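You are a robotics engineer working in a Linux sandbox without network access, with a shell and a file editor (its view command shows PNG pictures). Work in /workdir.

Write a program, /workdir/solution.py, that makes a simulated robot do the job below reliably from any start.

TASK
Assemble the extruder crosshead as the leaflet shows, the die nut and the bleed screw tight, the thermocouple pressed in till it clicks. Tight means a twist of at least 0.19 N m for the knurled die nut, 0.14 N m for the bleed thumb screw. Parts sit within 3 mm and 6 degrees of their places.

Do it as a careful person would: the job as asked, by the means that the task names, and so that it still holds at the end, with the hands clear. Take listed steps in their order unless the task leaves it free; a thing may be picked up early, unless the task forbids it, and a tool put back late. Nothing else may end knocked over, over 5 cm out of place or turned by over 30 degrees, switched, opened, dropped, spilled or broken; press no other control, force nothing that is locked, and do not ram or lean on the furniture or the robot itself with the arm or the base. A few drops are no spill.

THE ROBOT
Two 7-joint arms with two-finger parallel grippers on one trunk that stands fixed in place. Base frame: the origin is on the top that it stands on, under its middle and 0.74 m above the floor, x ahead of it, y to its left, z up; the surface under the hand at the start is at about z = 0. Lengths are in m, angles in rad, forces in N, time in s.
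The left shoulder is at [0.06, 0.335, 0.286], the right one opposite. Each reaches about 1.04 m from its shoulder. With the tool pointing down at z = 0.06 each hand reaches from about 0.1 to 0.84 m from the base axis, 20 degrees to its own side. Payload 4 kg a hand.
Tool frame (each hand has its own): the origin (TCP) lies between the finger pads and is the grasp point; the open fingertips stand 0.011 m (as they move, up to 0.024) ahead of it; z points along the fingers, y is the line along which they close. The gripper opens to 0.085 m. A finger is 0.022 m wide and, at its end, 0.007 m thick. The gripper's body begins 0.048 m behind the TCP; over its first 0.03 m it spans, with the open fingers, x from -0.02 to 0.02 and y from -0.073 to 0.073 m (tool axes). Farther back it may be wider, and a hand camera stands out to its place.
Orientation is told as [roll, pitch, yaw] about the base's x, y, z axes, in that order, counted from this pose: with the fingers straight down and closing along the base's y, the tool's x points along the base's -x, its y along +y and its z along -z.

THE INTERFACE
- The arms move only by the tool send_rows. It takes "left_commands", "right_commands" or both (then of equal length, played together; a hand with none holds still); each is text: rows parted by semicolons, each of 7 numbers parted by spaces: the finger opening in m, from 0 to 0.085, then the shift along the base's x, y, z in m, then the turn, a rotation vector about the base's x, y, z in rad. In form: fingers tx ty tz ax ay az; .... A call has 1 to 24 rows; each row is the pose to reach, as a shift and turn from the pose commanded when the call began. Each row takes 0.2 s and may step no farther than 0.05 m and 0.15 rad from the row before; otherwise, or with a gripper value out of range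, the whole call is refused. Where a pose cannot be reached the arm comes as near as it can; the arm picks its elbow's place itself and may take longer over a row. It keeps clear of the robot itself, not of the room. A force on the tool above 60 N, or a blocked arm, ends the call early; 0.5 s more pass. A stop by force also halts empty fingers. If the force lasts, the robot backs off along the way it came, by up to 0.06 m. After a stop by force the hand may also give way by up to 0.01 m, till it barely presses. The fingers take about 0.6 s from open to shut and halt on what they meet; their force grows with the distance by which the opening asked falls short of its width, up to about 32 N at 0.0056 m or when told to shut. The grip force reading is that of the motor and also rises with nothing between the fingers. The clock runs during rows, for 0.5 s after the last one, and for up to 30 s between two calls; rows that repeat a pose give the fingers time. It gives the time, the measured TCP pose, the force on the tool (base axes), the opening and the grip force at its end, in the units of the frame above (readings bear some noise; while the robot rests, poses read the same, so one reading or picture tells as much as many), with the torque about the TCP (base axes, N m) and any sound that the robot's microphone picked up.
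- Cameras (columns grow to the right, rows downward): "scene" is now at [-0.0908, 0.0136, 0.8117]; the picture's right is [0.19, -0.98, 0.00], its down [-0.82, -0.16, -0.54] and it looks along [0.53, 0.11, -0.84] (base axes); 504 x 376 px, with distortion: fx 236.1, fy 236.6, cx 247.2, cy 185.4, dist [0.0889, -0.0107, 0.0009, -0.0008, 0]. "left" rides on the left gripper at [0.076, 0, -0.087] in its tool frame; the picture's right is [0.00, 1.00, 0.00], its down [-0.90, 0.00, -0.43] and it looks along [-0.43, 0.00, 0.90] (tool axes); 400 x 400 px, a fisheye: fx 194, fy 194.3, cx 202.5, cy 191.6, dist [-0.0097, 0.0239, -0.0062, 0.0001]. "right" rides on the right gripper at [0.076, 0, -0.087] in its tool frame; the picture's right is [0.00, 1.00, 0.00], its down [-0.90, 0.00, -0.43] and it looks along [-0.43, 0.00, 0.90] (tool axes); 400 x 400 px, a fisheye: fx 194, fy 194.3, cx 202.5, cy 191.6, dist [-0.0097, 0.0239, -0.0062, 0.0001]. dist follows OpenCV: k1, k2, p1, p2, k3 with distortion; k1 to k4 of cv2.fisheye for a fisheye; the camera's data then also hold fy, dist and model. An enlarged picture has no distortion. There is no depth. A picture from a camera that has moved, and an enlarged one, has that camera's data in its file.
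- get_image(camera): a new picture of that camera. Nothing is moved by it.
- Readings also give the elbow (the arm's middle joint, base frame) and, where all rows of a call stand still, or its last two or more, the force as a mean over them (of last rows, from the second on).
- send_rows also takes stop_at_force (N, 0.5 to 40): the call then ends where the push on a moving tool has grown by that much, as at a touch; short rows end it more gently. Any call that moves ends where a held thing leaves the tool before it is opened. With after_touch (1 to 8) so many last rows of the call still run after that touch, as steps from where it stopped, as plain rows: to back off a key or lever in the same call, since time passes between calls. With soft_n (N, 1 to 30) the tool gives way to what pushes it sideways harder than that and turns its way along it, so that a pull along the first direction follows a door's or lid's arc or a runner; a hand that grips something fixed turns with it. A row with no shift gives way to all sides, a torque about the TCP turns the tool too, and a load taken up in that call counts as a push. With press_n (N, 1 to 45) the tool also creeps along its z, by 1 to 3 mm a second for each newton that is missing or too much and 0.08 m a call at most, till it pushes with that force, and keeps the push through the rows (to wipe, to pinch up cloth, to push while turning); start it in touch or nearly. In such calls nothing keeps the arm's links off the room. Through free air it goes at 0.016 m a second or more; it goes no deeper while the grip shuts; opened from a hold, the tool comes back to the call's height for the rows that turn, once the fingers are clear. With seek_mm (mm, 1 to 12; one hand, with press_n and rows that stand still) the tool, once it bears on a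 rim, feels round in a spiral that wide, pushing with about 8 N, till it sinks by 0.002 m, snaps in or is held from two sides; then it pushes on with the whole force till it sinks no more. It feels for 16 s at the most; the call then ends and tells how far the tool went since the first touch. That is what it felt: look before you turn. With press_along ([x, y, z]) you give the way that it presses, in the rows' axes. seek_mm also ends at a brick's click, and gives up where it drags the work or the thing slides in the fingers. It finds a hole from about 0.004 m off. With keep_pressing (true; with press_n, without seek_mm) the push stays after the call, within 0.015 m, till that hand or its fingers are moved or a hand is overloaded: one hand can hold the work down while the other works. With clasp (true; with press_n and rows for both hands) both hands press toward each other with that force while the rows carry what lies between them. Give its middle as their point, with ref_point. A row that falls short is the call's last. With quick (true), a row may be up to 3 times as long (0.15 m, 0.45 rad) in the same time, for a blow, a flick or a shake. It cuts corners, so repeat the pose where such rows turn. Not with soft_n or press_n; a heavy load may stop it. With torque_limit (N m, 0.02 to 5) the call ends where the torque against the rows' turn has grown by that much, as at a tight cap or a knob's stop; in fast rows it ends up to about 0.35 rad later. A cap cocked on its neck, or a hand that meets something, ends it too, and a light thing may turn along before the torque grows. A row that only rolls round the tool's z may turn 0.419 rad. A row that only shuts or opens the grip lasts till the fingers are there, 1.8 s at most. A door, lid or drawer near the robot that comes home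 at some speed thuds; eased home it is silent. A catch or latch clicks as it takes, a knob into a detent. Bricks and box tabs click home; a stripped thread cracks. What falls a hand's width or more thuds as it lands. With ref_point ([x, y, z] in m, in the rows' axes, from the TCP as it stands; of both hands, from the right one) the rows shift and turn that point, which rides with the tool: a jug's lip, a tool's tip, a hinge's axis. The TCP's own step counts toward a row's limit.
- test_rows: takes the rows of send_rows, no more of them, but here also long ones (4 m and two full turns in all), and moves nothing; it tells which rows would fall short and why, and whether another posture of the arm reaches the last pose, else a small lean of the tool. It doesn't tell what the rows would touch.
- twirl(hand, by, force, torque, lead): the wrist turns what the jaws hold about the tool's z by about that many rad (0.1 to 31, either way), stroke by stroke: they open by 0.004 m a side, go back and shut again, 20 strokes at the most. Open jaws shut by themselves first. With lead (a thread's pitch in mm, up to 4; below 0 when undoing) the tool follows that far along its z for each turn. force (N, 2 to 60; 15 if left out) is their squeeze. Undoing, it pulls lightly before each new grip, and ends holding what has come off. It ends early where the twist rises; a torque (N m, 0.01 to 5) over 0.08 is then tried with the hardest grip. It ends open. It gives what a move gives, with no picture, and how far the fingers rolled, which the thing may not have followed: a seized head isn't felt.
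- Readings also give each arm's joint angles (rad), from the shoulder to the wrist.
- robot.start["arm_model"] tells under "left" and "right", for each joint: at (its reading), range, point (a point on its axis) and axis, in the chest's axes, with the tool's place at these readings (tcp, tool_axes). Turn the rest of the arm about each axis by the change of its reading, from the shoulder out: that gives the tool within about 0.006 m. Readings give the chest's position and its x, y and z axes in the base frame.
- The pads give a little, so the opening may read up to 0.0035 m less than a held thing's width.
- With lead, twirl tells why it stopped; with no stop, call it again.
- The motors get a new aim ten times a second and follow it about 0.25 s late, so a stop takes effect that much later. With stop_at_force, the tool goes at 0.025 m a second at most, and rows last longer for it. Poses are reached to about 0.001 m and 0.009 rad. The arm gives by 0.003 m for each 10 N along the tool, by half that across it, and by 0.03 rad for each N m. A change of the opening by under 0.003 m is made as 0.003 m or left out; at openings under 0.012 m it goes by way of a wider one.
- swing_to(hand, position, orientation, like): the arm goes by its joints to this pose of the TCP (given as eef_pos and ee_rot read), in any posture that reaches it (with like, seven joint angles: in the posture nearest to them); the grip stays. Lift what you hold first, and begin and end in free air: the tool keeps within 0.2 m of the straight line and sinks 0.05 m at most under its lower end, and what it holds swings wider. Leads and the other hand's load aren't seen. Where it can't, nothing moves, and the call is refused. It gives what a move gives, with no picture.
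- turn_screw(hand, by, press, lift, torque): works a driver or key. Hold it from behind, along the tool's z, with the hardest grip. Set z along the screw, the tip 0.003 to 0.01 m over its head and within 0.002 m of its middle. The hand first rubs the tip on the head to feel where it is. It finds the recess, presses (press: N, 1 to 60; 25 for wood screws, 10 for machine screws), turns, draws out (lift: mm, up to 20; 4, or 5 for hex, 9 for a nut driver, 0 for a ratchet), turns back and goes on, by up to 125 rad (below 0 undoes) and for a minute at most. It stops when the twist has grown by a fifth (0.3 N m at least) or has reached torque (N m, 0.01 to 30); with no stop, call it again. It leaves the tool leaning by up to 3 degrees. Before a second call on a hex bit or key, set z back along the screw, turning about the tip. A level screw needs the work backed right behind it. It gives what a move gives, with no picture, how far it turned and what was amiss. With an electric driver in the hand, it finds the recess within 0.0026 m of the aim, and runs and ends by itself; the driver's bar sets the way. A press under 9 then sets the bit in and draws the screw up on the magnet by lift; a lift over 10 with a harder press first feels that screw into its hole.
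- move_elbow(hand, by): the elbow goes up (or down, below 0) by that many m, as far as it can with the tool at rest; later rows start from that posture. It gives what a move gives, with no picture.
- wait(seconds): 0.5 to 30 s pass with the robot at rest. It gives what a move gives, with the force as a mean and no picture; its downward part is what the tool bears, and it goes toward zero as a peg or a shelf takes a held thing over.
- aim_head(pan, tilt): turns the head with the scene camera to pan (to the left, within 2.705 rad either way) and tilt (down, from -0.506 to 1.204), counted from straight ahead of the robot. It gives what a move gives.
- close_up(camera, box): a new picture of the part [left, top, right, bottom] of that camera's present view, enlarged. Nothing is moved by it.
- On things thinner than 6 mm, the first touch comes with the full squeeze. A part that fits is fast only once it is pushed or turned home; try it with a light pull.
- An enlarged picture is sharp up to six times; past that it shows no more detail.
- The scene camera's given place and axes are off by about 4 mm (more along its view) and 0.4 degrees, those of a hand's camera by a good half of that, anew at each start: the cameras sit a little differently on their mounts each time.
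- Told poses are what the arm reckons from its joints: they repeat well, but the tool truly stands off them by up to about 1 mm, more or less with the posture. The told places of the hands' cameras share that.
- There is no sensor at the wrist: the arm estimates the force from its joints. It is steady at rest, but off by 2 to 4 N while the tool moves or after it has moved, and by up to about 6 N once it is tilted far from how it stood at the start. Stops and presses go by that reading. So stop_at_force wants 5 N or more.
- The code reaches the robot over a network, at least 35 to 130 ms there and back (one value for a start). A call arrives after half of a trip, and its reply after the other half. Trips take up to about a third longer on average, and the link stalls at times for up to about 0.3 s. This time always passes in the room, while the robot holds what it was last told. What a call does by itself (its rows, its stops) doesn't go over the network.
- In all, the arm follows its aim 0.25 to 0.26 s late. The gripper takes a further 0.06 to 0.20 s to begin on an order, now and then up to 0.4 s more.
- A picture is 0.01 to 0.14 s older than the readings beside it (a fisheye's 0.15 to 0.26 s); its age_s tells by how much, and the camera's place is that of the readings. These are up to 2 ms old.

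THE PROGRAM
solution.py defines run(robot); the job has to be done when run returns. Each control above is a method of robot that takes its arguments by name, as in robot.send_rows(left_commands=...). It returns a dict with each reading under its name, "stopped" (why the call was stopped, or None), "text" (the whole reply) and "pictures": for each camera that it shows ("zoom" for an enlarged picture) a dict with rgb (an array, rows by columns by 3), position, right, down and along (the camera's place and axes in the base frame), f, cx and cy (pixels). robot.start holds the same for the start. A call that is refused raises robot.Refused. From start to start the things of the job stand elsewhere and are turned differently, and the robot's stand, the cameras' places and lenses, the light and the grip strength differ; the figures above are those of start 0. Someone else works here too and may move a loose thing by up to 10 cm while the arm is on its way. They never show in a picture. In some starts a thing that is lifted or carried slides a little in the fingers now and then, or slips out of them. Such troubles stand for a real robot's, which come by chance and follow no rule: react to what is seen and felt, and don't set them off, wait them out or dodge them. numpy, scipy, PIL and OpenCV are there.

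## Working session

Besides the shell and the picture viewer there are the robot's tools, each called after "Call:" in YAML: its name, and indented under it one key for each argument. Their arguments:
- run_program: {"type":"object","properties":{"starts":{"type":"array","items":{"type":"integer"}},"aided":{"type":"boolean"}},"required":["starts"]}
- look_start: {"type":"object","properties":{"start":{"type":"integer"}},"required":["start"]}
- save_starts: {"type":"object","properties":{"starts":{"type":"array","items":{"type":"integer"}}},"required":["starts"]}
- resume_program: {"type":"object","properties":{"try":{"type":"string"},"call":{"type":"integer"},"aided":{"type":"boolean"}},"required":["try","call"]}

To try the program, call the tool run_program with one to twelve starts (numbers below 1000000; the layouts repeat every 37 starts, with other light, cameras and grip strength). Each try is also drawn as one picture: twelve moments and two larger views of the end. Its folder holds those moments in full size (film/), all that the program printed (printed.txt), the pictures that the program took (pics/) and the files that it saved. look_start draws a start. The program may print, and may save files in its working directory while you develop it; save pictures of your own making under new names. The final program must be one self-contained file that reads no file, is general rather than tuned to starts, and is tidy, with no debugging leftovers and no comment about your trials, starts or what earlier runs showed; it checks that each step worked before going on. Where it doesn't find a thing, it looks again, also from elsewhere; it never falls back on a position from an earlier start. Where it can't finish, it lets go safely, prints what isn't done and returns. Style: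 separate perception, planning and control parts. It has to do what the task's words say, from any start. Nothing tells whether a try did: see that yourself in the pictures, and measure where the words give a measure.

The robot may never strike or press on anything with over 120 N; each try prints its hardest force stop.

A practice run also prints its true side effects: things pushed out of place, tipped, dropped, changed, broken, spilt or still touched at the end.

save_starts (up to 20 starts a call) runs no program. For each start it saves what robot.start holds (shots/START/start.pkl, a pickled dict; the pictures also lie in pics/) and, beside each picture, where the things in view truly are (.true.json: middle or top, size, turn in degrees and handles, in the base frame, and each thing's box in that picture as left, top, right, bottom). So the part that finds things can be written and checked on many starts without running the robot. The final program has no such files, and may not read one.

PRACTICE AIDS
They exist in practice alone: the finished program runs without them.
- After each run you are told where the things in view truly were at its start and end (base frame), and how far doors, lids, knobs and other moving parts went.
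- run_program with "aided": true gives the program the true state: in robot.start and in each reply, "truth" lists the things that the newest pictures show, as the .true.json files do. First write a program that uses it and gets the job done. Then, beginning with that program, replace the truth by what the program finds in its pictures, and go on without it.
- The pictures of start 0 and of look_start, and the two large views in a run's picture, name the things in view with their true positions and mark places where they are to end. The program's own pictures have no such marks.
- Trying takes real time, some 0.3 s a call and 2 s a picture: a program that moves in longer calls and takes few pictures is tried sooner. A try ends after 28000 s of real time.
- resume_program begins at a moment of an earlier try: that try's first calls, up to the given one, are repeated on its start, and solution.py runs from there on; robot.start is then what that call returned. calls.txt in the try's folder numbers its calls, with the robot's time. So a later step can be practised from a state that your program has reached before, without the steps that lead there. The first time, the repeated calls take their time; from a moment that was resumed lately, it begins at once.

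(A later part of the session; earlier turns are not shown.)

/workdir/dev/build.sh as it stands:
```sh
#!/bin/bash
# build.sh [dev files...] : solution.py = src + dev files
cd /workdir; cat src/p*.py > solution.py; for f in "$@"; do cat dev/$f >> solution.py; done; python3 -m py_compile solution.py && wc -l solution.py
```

```bash
cd /workdir; cat src/p5_plan.py
```

```text
# ======================================================================================
# Planning: free space and routes
# ======================================================================================

LOOKOUT = 25 * MM       # clearances are told apart up to this
TRAVEL_ROOM = 14 * MM   # wanted all along a swing
TALLEST = 70 * MM       # swings stay above any loose part, be it known or not
BERTH = 8 * MM          # given to the wall and the leaflet besides
JOINT_LEVERS = np.array([0.7, 0.7, 0.6, 0.6, 0.35, 0.35, 0.12])


def effort(start, end):
    """The cost of moving between postures."""
    change = np.abs(end - start)
    return 0.25 * change.max(-1) + 0.1 * change.sum(-1)


class Space:
    """Where one arm may go while the other stands still."""

    def __init__(self, arm, things, bulky, other_arm, shunned=(), dead_ends=(), berth=BERTH):
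        self.arm, self.shunned, self.dead_ends = arm, shunned, dead_ends
        bodies = [*things, *bulky, *other_arm, TRUNK, HEAD]
        margins = [0] * len(things) + [berth] * len(bulky) + [5 * MM, 15 * MM, 15 * MM][:len(other_arm)] + [2 * MM] * 2
        self.others = Obstacles(bodies, margins)
        self.with_column = Obstacles([*bodies, arm.column], margins + [8 * MM])

    def room(self, points, radii=0.0, own_column=True):
        """How far each point, or a ball round it, stays from everything."""
        gaps = (self.with_column if own_column else self.others).distance(points, LOOKOUT + np.max(radii))
        return np.minimum(np.minimum(gaps, points[..., 2]) - radii, LOOKOUT)

    def arm_room(self, joints):
        """How far the links stay from everything in each posture, the arm's own hand included."""
        places, rotation, _ = self.arm.forward(joints)
        balls, radii = self.arm.balls(places), self.arm.RADII
        hand = placed(frame(places[:, 7], rotation), np.array([(0, 0, -0.01), (0.04, 0, -0.1), (0.04, 0, -0.16)]))
        to_itself = np.linalg.norm(hand[:, :, None] - balls[:, None, :6], axis=3).min((1, 2)) - 0.125
        return np.minimum.reduce([self.room(balls[:, :6], radii[:6], own_column=False).min(1),
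                                  self.room(balls[:, 6:], radii[6:]).min(1), to_itself])

    def whole_room(self, joints, points):
        """The same with the hand and what it holds, given as points in the tool frame."""
        places, rotation, _ = self.arm.forward(joints)
        points = placed(frame(places[:, 7], rotation), points)
        return np.minimum(self.arm_room(joints), np.minimum(self.room(points), points[..., 2] - TALLEST).min(1))

    def passes(self, start, end, points):
        """Whether the straight way between two postures is clear; its ends may be in tighter places."""
        shares = np.linspace(0, 1, int(np.abs(end - start) @ JOINT_LEVERS / 0.03) + 3)
        rooms = self.whole_room(start + shares[:, None] * (end - start), points)
        travelled = shares * (np.abs(end - start) @ JOINT_LEVERS)
        eased = np.minimum(rooms[0] + 0.05 * travelled, rooms[-1] + 0.05 * travelled[::-1]) - 2 * MM
        return bool((rooms >= np.minimum(eased, TRAVEL_ROOM)).all())

    def steps(self, joints, points, random):
        """Random postures near a given one, mostly higher, that have more room or room enough."""
        sizes = random.uniform(0.15, 1, (48, 1))
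        raising = random.uniform(0, 1, (48, 1)) * (0, -joints[1], 0, 1 - joints[3], 0, 0, 0)
        stirs = sizes * (raising + random.normal(0, 0.3, (48, 7)))
        lifts = sizes[:20] * (0.22 * EZ + random.normal(0, 0.08, (20, 3)))
        lifted = self.arm.follow(joints + 0.5 * stirs[:20], shifted(self.arm.tool_pose(joints), lifts), 3)[0]
        found = np.vstack([joints, lifted, joints + stirs[20:]])
        rooms = self.whole_room(found, points)
        return found[self.arm.comfortable(found) & (rooms > min(rooms[0] + MM, TRAVEL_ROOM + 2 * MM))]

    def route(self, start, end, points):
        """Postures to swing through, one after the other, or None if no clear way is found.
        Clear ways branch out from both ends until two of them meet."""
        if self.passes(start, end, points):
            return [end]
        random, trees = np.random.default_rng(len(self.dead_ends)), ([[start]], [[end]])
        for side, whim in zip((1, 0) * 120, np.geomspace(0.2, 3, 240)):
            growing, opposite = trees[side], trees[1 - side]
            way, tips = growing[int(len(growing) * random.uniform() ** 0.5)], np.array([way[-1] for way in opposite])
            steps = self.steps(way[-1], points, random)
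            heights = self.arm.forward(steps)[0][:, 7, 2]
            costs = effort(steps[:, None], tips).min(1) - heights.clip(0, 0.6) + random.uniform(0, whim, len(steps))
            for step in islice((step for step in steps[costs.argsort()[:4]] if self.passes(way[-1], step, points)), 1):
                growing.append([*way, step])
                for k in effort(step, tips).argsort()[:3]:
                    if self.passes(step, tips[k], points):
                        return self.shortened([*way, step, *opposite[k][::-1]][::1 - 2 * side], points)
        return None

    def shortened(self, way, points):
        """The postures of a way after its first, less those that it can do without."""
        if len(way) < 2:
            return []
        farthest = next((k for k in range(len(way) - 1, 1, -1) if self.passes(way[0], way[k], points)), 1)
        return [way[farthest], *self.shortened(way[farthest:], points)]

    def rolls(self, joints, tools, stroke, room):
        """Whether the arm stays clear as the tool rolls either way from each posture."""
        ends = [self.arm.follow(joints, tools @ frame(axes=turn(EZ, angle)), 7) for angle in (-stroke, stroke)]
        return np.all([reached & (self.arm_room(rolled) > room) for rolled, reached in ends], axis=0)

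    def mishaps(self, tools):
        """For each tool pose, how often something has gone wrong near it."""
        return sum((np.linalg.norm(tools[:, :3, 3] - pose[:3, 3], axis=1) < 0.03)
                   & (np.abs(tools[:, :3, :3] - pose[:3, :3]).max((1, 2)) < 0.35) for pose in self.shunned)

    def reaching(self, poses):
        """The postures that reach a stack of poses with the links clear: pose numbers, joints, costs."""
        numbers, joints, swivels = self.arm.postures(poses)
        if not len(numbers):
            return numbers, joints, swivels
        rooms = self.arm_room(joints)
        slack = np.minimum(joints - self.arm.low, self.arm.high - joints).min(1)
        costs = (0.5 * swivels ** 2 + 30 * (LOOKOUT - rooms).clip(0) + 2 * (0.4 - slack).clip(0)
                 + 2 * (0.5 - np.abs(joints[:, 5])).clip(0) + (0.8 - joints[:, 3]).clip(0) + (np.abs(joints[:, 2]) > 2))
        keep = rooms > 6 * MM
        return numbers[keep], joints[keep], costs[keep]


# ======================================================================================
# Planning: grips, and the legs by which a part gets to its seat
# ======================================================================================

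STEEPEST = np.radians(68)   # the most that the tool leans from the upright near the bench
STROKES = np.radians((90, 60, 35))  # how far the wrist rolls either way to screw a part in, as room allows
PAD_FRICTION = 13           # N m that the pads bear about their closing line, for each m of contact
TAKING_GAP, LEAVING_GAP = 6 * MM, 4 * MM    # between each open pad and the part


@dataclass(eq=False)
class Grip:
    pose: np.ndarray    # of the tool, in the part's frame
    width: float
    cost: float = 0.0
    rough: bool = False     # the part may turn as the pads shut
    strain: float = 0.0     # the torque of the part's weight when it is held level, over what the pads bear

    def tool_at(self, part, near):
        """The tool's pose with this grip on a part, spun about the part's axis to be near another pose."""
        spin = part.pose[:3, :3].T @ near[:3, :3] @ self.pose[:3, :3].T
        angle = np.arctan2(spin[1, 0] - spin[0, 1], spin[0, 0] + spin[1, 1])
        angle = angle if part.kind.round else np.pi * np.round(angle / np.pi)
        return part.pose @ frame(axes=turn(EZ, angle)) @ self.pose

    def opening(self, gap):
        return min(round((self.width + 2 * gap) / MM), round(WIDEST / MM))

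    def corners(self, gap):
        """The corners of the shut fingertips and of the open hand, in the part's frame."""
        return placed(self.pose, hand_corners(self.opening(0), self.opening(gap)))


@lru_cache(maxsize=None)
def grips(kind):
    """The ways in which the pads can hold a part across its axis, grouped by the fingers' pitch.
    At some pitches the hand's camera sees the part only end on, which counts against them."""
    found = defaultdict(list)
    heights, skin = np.arange(0, kind.height, 0.5 * MM) + 0.25 * MM, kind.shape.skin(4 * MM)
    for spin, stretches in ((0, kind.widths), (np.pi / 2, kind.depths))[:2 - kind.round]:
        widths = sum(width * MM * ((heights > low * MM) & (heights < high * MM)) for width, low, high in stretches)
        for pitch in range(-165, 181, 15):
            axes = turn(EZ, spin) @ turn(EY, np.radians(pitch)) @ FINGERS_DOWN
            _, across, along = (skin @ axes).T
            depths, step = ((8,), MM) if pitch % 180 == 0 else ((-6, -4, -2, 1, 4, 8), 3 * MM)
            # The fingertips reach `depth` mm past the point of the part's axis at `level`.
            for depth, level in product(depths, np.arange(-6 * MM, kind.height + 8 * MM, step)):
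                ahead, aside = (heights - level) * axes[2, 2] - depth * MM, np.abs((heights - level) * axes[2, 0])
                inset = np.minimum.reduce([-ahead, ahead + PAD_LENGTH, PAD_WIDTH / 2 - aside])
                width = widths[inset > -1.5 * MM].max(initial=0)
                touched = heights[(inset > 0) & (widths == width)]
                contact = 0.5 * MM * len(touched)
                inside = level * axes[2, 2] + depth * MM - along
                among_links = (inside > PAD_LENGTH) & (np.abs(across) > min(width / 2 + MM, 10 * MM))
                if width and contact >= 5 * MM and not among_links.any() and inside.max() < 55 * MM:
                    cost = (100 * max(0, 16 * MM - contact) + 0.5 * (width < widths.max() - 3 * MM)
                            + 0.02 * (8 - depth) + 8 * max(0, inside.max() - 22 * MM) + 0.6 * (pitch in (30, 45)))
                    pose = frame(level * EZ + (depth * MM - tip_reach(width)) * axes[:, 2], axes)
                    strain = kind.weight * abs(touched.mean() - kind.height / 2) / (PAD_FRICTION * contact)
                    found[pitch, spin].append(Grip(pose, width, cost, strain=strain))
    return tuple(map(tuple, found.values()))


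def pinches(part):
    """Rough grips for moving a part as it lies: the pads shut level, end to end or askew. It counts
    against one if the pads barely reach the places where the part is widest."""
    groups, skin = [], part.skin(2 * MM)
    heading, top = np.arctan2(part.axis[1], part.axis[0]), skin[:, 2].max()
    standing = part.kind.round and abs(part.axis[2]) > 0.99
    bearings = [(90, 0)] if standing else product((90, 0, 25, -25, 45, -45), (0, 180))
    for (skew, side), lean in product(bearings, np.radians((0, 20, -20, 35, -35, 50, -50))):
        level = turn(EZ, heading + np.radians(skew + side))
        axes, group = level @ turn(EY, lean) @ FINGERS_DOWN, []
        height = max(part.lowest + 1.8 * MM, top - 25 * MM) + PAD_WIDTH / 2 * abs(np.sin(lean))
        for aside in np.array([0, 3, -3, 6, -6, 9, -9, 14, -14]) * MM:
            tips = np.r_[part.middle[:2], height] + aside * level[:, 0]
            x, y, z = ((skin - tips) @ axes).T
            inset = np.minimum(PAD_WIDTH / 2 - np.abs(x), -z)
            touched, swept = inset > 2 * MM, inset > -3 * MM
            width = np.ptp(y[swept]) if touched.any() else np.inf
            if width < WIDEST - 8 * MM and np.ptp(y[touched]) > (width - MM if skew == 90 else width / 2):
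                middle, reach = y[swept].max() - width / 2, tip_reach(width if skew == 90 else 0)
                bite = inset[np.abs(y - middle) > width / 2 - 0.3 * MM].max() if skew == 90 else np.inf
                cost = 1 + 0.01 * (abs(skew) % 90) + 40 * abs(aside) + 600 * max(0, 6 * MM - bite)
                tool = frame(tips + axes @ (0, middle, -reach), axes)
                group.append(Grip(inverse(part.pose) @ tool, width, cost, True))
        groups += [tuple(group)] * bool(group)
    return tuple(groups)


def upright(part):
    """A round part stood straight on the middle of its underside."""
    return part.moved(frame(part.pose[:3, 3]))


def turning_grip(kind):
    """The grip from above on a part's head."""
    width, low, _ = np.array(kind.widths[-1]) * MM
    return Grip(frame((max(low + MM, kind.height - 18 * MM) + tip_reach(width)) * EZ, FINGERS_DOWN), width)


def pushing_grip(kind):
    """Shut fingers, just over a part's top."""
    return Grip(frame((kind.height + 4 * MM + tip_reach(0)) * EZ, FINGERS_DOWN), 0)


def next_spot(misses, closing):
    """The level shift, from where a hole was thought to be, at which it is likeliest to be found after
    some misses. A held part's place is known best along the line on which the fingers close."""
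    across = unit(np.cross(closing, EZ))
    spots = slides(np.c_[across, np.cross(across, EZ)], 4.2 * MM)
    odds = np.exp(-((spots @ across / (2.2 * MM)) ** 2 + (spots @ closing / (1.1 * MM)) ** 2))
    for miss in misses:
        odds *= 1 - 0.95 * np.exp(-(np.linalg.norm(spots - miss, axis=1) / (1.1 * MM)) ** 4)
    return spots[odds.argmax()]


@dataclass(eq=False)
class Stop:
    """How one hand gets at a part: down from a hover to the tool's pose, and back the same way."""
    tool: np.ndarray
    hover: np.ndarray
    joints: np.ndarray  # at the hover
    cost: float

    @property
    def way(self):
        return unit((self.hover - self.tool)[:3, 3])


@dataclass(eq=False)
class Station:
    """A pose of a part at which a hand may take or leave it; a round part may be spun about its axis."""
    part: Part
    spaces: dict
    gap: float              # between each open pad and the part
    rise: float = 0.1       # from the part's pose to the hover
    enclosed: bool = False  # the part can only come and go along its axis
    stroke: float = 0.0     # how far the tool has to be free to roll either way
    leeway: float = 0.0     # given up of the clearance that the fingers should have

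    def __post_init__(self):
        spins = np.radians(range(0, 360, 15 if self.part.kind.round else 180))
        self.frames, self.itself, self.known = self.part.pose @ frame(axes=turn(EZ, spins)), Obstacles([self.part]), {}

    def leaning(self, grip):
        """For each spin, the cost of how the tool would lean with this grip."""
        roll, down = grip.pose[:3, 1:3].T @ self.frames[:, 2, :3].T
        lean = np.arccos(np.clip(-down, -1, 1))
        return np.where((lean < STEEPEST) & (np.abs(roll) < 0.55), 0.9 * lean ** 1.5 + 2 * np.abs(roll), np.inf)

    def costs(self, group):
        """For each of some like grips and each spin, the cost of leaning, of tight corners, and of how
        hard the part's weight tries to turn it between the pads."""
        if group not in self.known:
            costs = np.tile(self.leaning(group[0]), (len(group), 1))
            usable = np.isfinite(costs[0])
            corners = placed(self.frames[usable], np.array([grip.corners(self.gap) for grip in group])[:, None])
            rooms = np.minimum(self.spaces["left"].others.distance(corners, 4 * MM), corners[..., 2]).min(2)
            costs[:, usable] += np.where(rooms + self.leeway > 1.4 * MM, 150 * (4 * MM - rooms), np.inf)
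            strains = np.array([[grip.strain] for grip in group]) * np.hypot(*self.part.axis[:2])
            self.known[group] = costs + np.where(strains < 0.4, 2 * strains, np.inf)
        return self.known[group]

    def stops(self, hand, grip):
        """The ways in which a hand can use a grip here."""
        if (hand, grip) not in self.known:
            tools = self.frames @ grip.pose
            ways = [np.tile(self.part.axis if self.enclosed else EZ, (len(tools), 1))]
            if not self.enclosed and (tools[:, 2, 2] > -0.99).any():
                ways.append(unit(0.15 * EZ - tools[:, :3, 2]))
            found = (self.stops_along(self.spaces[hand], grip, tools, way) for way in ways)
            self.known[hand, grip] = next((stops for stops in found if stops), [])
        return self.known[hand, grip]

    def handiest(self, hand, grip, joints, weight=1.0):
        """The stops, first those that are cheap and near a posture."""
        return sorted(self.stops(hand, grip), key=lambda stop: stop.cost + weight * effort(joints, stop.joints))

    def usable(self, joints, more_grips=()):
        """Whether some hand can get at the part here."""
        return bool(best_leg(self, self, joints, more_grips=more_grips))

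    def crowding(self, space, grip, tool, way):
        """The cost of how near the hand and its load come to things between a tool pose and its hover."""
        points, load = hand_points(grip.opening(self.gap)), local(grip.pose, self.part.shape.skin(6 * MM))
        path = shifted(tool, np.array([0, 0.12, 0.3, 0.5, 0.75, 1])[:, None] * self.rise * way)
        swept = placed(path[:2], points)
        if min(space.room(swept).min(), self.itself.distance(swept, 2 * MM).min()) + self.leeway < MM:
            return np.inf
        rolled = tool @ frame(axes=turn(EZ, self.stroke * np.array([-1, -0.5, 0.5, 1])))
        hand_rooms = space.room(placed(np.vstack([rolled, path[2:]]) if self.stroke else path[2:], points)).min(1)
        load_rooms = space.room(placed(path[-1 if self.enclosed else 1:], load)).min(1)
        if hand_rooms.min() + self.leeway < 2 * MM or min(hand_rooms[-1], load_rooms[-1]) + self.leeway < 8 * MM:
            return np.inf
        resting = placed(tool, load)
        if load_rooms.min() < min(space.room(resting[resting[:, 2] > 4 * MM]).min(), 2 * MM) - MM:
            return np.inf
        return 80 * max(0, 10 * MM - min(space.room(swept[0, swept[0, :, 2] > 12 * MM]).min(), hand_rooms.min()))

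    def stops_along(self, space, grip, tools, ways):
        costs = self.costs((grip,))[0] + 2.5 * space.mishaps(tools)
        tools, ways, costs = (values[np.isfinite(costs)] for values in (tools, ways, costs))
        spins, joints, strains = space.reaching(tools)
        for spin in np.unique(spins):
            costs[spin] += self.crowding(space, grip, tools[spin], ways[spin])
        costs = costs[spins] + strains + self.stroke * (np.abs(joints[:, 6]) - 0.6).clip(0)
        order = np.argsort(costs)[:min(80, np.isfinite(costs).sum())]
        if not len(order):
            return []
        spins, joints, costs, hovers = spins[order], joints[order], costs[order], shifted(tools, self.rise * ways)
        above, reached = space.arm.follow(joints, hovers[spins], 4)
        reached &= (space.arm_room(above) > 10 * MM) & (np.abs(above - joints).max(1) < 0.9)
        costs += 3 * sum(np.abs(above - posture)[:, :4].max(1) < 0.5 for posture in space.dead_ends)
        if self.stroke:
            reached &= space.rolls(joints, tools[spins], self.stroke, 20 * MM)
        return [Stop(tools[spin], hovers[spin], posture, cost)
                for spin, posture, cost in zip(spins[reached], above[reached], costs[reached])]


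@dataclass(eq=False)
class Leg:
    """One hand takes a part at one station and leaves it at the next."""
    hand: str
    grip: Grip
    pick: Stop
    target: Station
    cost: float


def best_leg(source, target, joints, patience=6, more_grips=()):
    """The cheapest leg between two stations for arms that stand in the given postures, or None."""
    def bound(group):
        return source.leaning(group[0]).min() + target.leaning(group[0]).min() + min(grip.cost for grip in group)

    best = None
    for group in sorted(grips(source.part.kind) + more_grips, key=bound):
        if bound(group) + 1.2 >= (best.cost if best else np.inf):
            break
        bounds = source.costs(group).min(1) + target.costs(group).min(1) + [grip.cost for grip in group]
        for number, hand in product(np.argsort(bounds)[:min(patience, np.isfinite(bounds).sum())], joints):
            grip = group[number]
            picks = not (best and best.grip in group and best.grip is not grip) and source.stops(hand, grip)
            places = picks and target.stops(hand, grip)
            if places:
                here, there = (np.array([stop.joints for stop in stops]) for stops in (picks, places))
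                onward = (effort(here[:, None], there) + [stop.cost for stop in places]).min(1)
                costs = grip.cost + effort(joints[hand], here) + [stop.cost for stop in picks] + onward
                if not best or costs.min() < best.cost:
                    best = Leg(hand, grip, picks[costs.argmin()], target, costs.min())
    return best


def first_leg(source, seat, rests, joints):
    """The first leg from a part's place to its seat; by way of rests on the bench if one leg is too awkward."""
    @lru_cache(maxsize=None)
    def plan(start, legs):
        if legs == 1:
            leg = best_leg(start, seat, joints)
            return leg and (leg.cost, leg)
        plans = []
        for rest in rests():
            onward = rest is not start and plan(rest, legs - 1)
            leg = onward and best_leg(start, rest, joints, patience=2)
            if leg:
                plans.append((leg.cost + onward[0], leg))
            if len(plans) == 3:
                break
        return min(plans, key=lambda found: found[0], default=None)

    best = plan(source, 1)
    if best or (source.usable(joints) and seat.usable(joints)):
        for legs in (2, 3):
            if not best or best[0] > 7 * (legs - 1):
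                best = min(filter(None, (best, plan(source, legs))), key=lambda found: found[0], default=None)
```

```bash
cd /workdir; cat src/p6_planner.py
```

```text
@dataclass(eq=False)
class Outlook:
    """A place for a hand's camera."""
    camera: np.ndarray
    joints: np.ndarray
    cost: float


class Planner:
    """Plans for either hand in the scene as it is known, with the other hand parked."""

    def __init__(self, arms, scene):
        self.arms, self.scene = arms, scene
        self.shunned = []                   # the tool poses at which something went wrong
        self.dead_ends = defaultdict(list)  # for each hand, the postures to which no way was found
        self.bumps = []                     # the places where an arm met something unknown
        self.stands = [TRUNK, *(arm.column for arm in arms.values())]

    def forget_mishaps(self):
        for record in (self.shunned, self.dead_ends, self.bumps):
            record.clear()

    def space(self, hand, other_joints, without=None, berth=BERTH):
        other_arm = self.arms[other(hand)].bodies(other_joints, WIDEST)
        return Space(self.arms[hand], self.scene.things(without), self.scene.bulky() + self.bumps, other_arm,
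                     self.shunned, self.dead_ends[hand], berth)

    def parked(self, hand, joints):
        """A high posture out of the head's view. It leans away from a seat that is close by, or else
        outward once the other arm has been short of room."""
        arm = self.arms[hand]
        side, roll = np.sign(arm.shoulder[1]), np.clip(joints[hand][6], -2.8, 2.8)
        x, y = min(((seat.part(self.scene.crosshead).middle - arm.shoulder)[:2] for seat in SEATS), key=np.linalg.norm)
        away = [(np.arctan2(y, x), -0.45, side * 1.5)] if np.hypot(x, y) < 0.17 else []
        leans = (0.4, 0.1, -0.3) if self.dead_ends[other(hand)] else (-0.3, 0.1)
        shoulders = away + [(side * bearing, lean, 0) for bearing in (0.7, 0.35, 0, -0.3) for lean in leans]
        choice = np.array([(bearing * arm.axes[0, 2], lean, twist * arm.axes[2, 2], 1 - lean * (not twist),
                            0, 1.5, roll) for bearing, lean, twist in shoulders])
        rooms = Space(arm, [], self.scene.bulky() + self.bumps, [], berth=0.04).whole_room(choice, hand_points(85))
        return choice[rooms.round(3).argmax()]

    def spaces(self, joints, without=None, berth=BERTH):
        return {hand: self.space(hand, self.parked(other(hand), joints), without, berth) for hand in HANDS}

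    def at_part(self, part, joints):
        """The station at which a loose part is taken. The hand may come as near the leaflet as the part lies."""
        in_hole = part.axis[2] > 0.9 and self.scene.sunk(part) > 2 * MM
        berth = np.clip(-self.scene.sunk(part, self.scene.bulky()), 0, BERTH)
        return Station(part, self.spaces(joints, part, berth), TAKING_GAP, enclosed=in_hole)

    def at_seat(self, seat, spaces):
        part = seat.part(self.scene.crosshead)
        return Station(part, spaces, LEAVING_GAP, max(seat.clear * MM + 0.03, 0.1 - part.pose[2, 3]), enclosed=True)

    def at_rests(self, kind, spaces, without=None):
        """Stations at which a part may be set down on the bench."""
        poses = [frame(spot, turn(EZ, yaw)) @ rest for spot in self.free_spots(without) for rest in kind.steady_rests()
                 for yaw in np.radians(range(0, 360, 360 if kind.round and abs(rest[2, 2]) > 0.99 else 45))]
        return [Station(Part(kind.shape, pose, kind), spaces, TAKING_GAP) for pose in poses]

    def free_spots(self, without):
        """A few places on the bench, seen to be empty, that suit both hands."""
        spots = self.scene.places()[self.scene.seen]
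        room = Obstacles([*self.scene.screens(without), *self.stands]).distance(spots + 0.02 * EZ, 0.12)
        stretch = np.array([np.linalg.norm((spots - arm.shoulder)[:, :2], axis=1) for arm in self.arms.values()])
        merit = 2 * room - (np.abs(stretch - 0.47) - 0.08).clip(0).sum(0) - 0.5 * (spots[:, 0] < 0.1)
        merit[(room < 0.05) | (self.scene.inset(spots) < 0.08)] = -np.inf
        chosen = []
        while len(chosen) < 3 and np.isfinite(merit.max()):
            chosen.append(spots[merit.argmax()])
            merit[np.linalg.norm(spots - chosen[-1], axis=1) < 0.12] = -np.inf
        return chosen

    def leg(self, part, seat, joints):
        """The next leg that brings a part toward its seat, or None."""
        source = self.at_part(part, joints)
        rests = lru_cache(lambda: self.at_rests(part.kind, source.spaces, part))
        return first_leg(source, self.at_seat(seat, source.spaces), rests, joints)

    def shifting(self, part, joints):
        """A leg that takes a part to a free place as it lies, if need be with a rough grip; or None."""
        source, rough = self.at_part(part, joints), pinches(part)
        if not source.usable(joints, rough):
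            return None
        rest = shifted(part.pose, -np.r_[part.middle[:2], part.lowest])
        places = (replace(part, pose=frame(spot, turn(EZ, yaw)) @ rest, floor=0.0)
                  for spot in self.free_spots(None) for yaw in np.radians(range(0, 360, 45)))
        legs = (best_leg(source, Station(place, source.spaces, TAKING_GAP), joints, 3, rough) for place in places)
        return min(islice(filter(None, legs), 6), key=lambda leg: leg.cost, default=None)

    def clearing(self, part, seat, joints):
        """For a part that has no way to its seat: it or a part in its way, and a leg to a free place; or None."""
        station = self.at_seat(seat, self.spaces(joints, part))
        crowded = (part if station.usable(joints) else station.part).middle
        for near in sorted(self.scene.loose, key=lambda near: level_distance(near.middle, crowded)):
            if level_distance(near.middle, crowded) < 0.13 and (leg := self.shifting(near, joints)):
                return near, leg
        return None

    def from_above(self, part, grip, joints, strokes=(0.0,)):
        """The best hand and stop for a grip on a part at its seat, and the first of some strokes by
        which there is room to roll the tool."""
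        for stroke in strokes:
            station = Station(part, self.spaces(joints, part), TAKING_GAP, 0.09, True, stroke)
            ways = [(hand, stop, stroke) for hand in HANDS for stop in station.stops(hand, grip)]
            if ways:
                return min(ways, key=lambda way: way[1].cost + effort(joints[way[0]], way[1].joints))
        raise Trouble(f"neither hand can get over the {part.kind.name}")

    def outlooks(self, hand, target, distance, joints):
        """Places from which a hand's camera has a clear sight of a point, the handiest first."""
        arm, space = self.arms[hand], self.spaces(joints)[hand]
        cameras = []
        for bearing, dip in product(np.radians(range(0, 360, 20)), np.radians((85, 65, 50, 35))):
            along = np.array([np.cos(dip) * np.cos(bearing), np.cos(dip) * np.sin(bearing), -np.sin(dip)])
            right = np.array([-np.sin(bearing), np.cos(bearing), 0])
            cameras.append(frame(target - distance * along, np.c_[right, np.cross(along, right), along]))
        tools = np.array(cameras) @ inverse(HAND_CAMERA)
        numbers, postures, costs = space.reaching(tools)
        costs = costs + effort(joints[hand], postures) + 2 * (0.9 + np.array(cameras)[numbers, 2, 2]).clip(0)
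        points = placed(tools, hand_points(85))
        free = (space.room(points).min(1) > 20 * MM) & (points[..., 2].min(1) > 0.11)
        screens = [*self.scene.bulky(), *self.stands]
        around = target + 0.025 * np.array([EX, -EX, EY, -EY, EZ])
        for k in np.argsort(costs):
            if free[numbers[k]]:
                free[numbers[k]], camera = False, cameras[numbers[k]]
                if not any(body.hides(around, camera[:3, 3]).any() for body in screens):
                    yield Outlook(camera, arm.follow(postures[k], tools[numbers[k]])[0][0], costs[k])
```

```bash
cd /workdir; dev/build.sh logx.py; awk 'length>120' src/*.py; python3 -c "import solution"
```

```text
2718 solution.py
```

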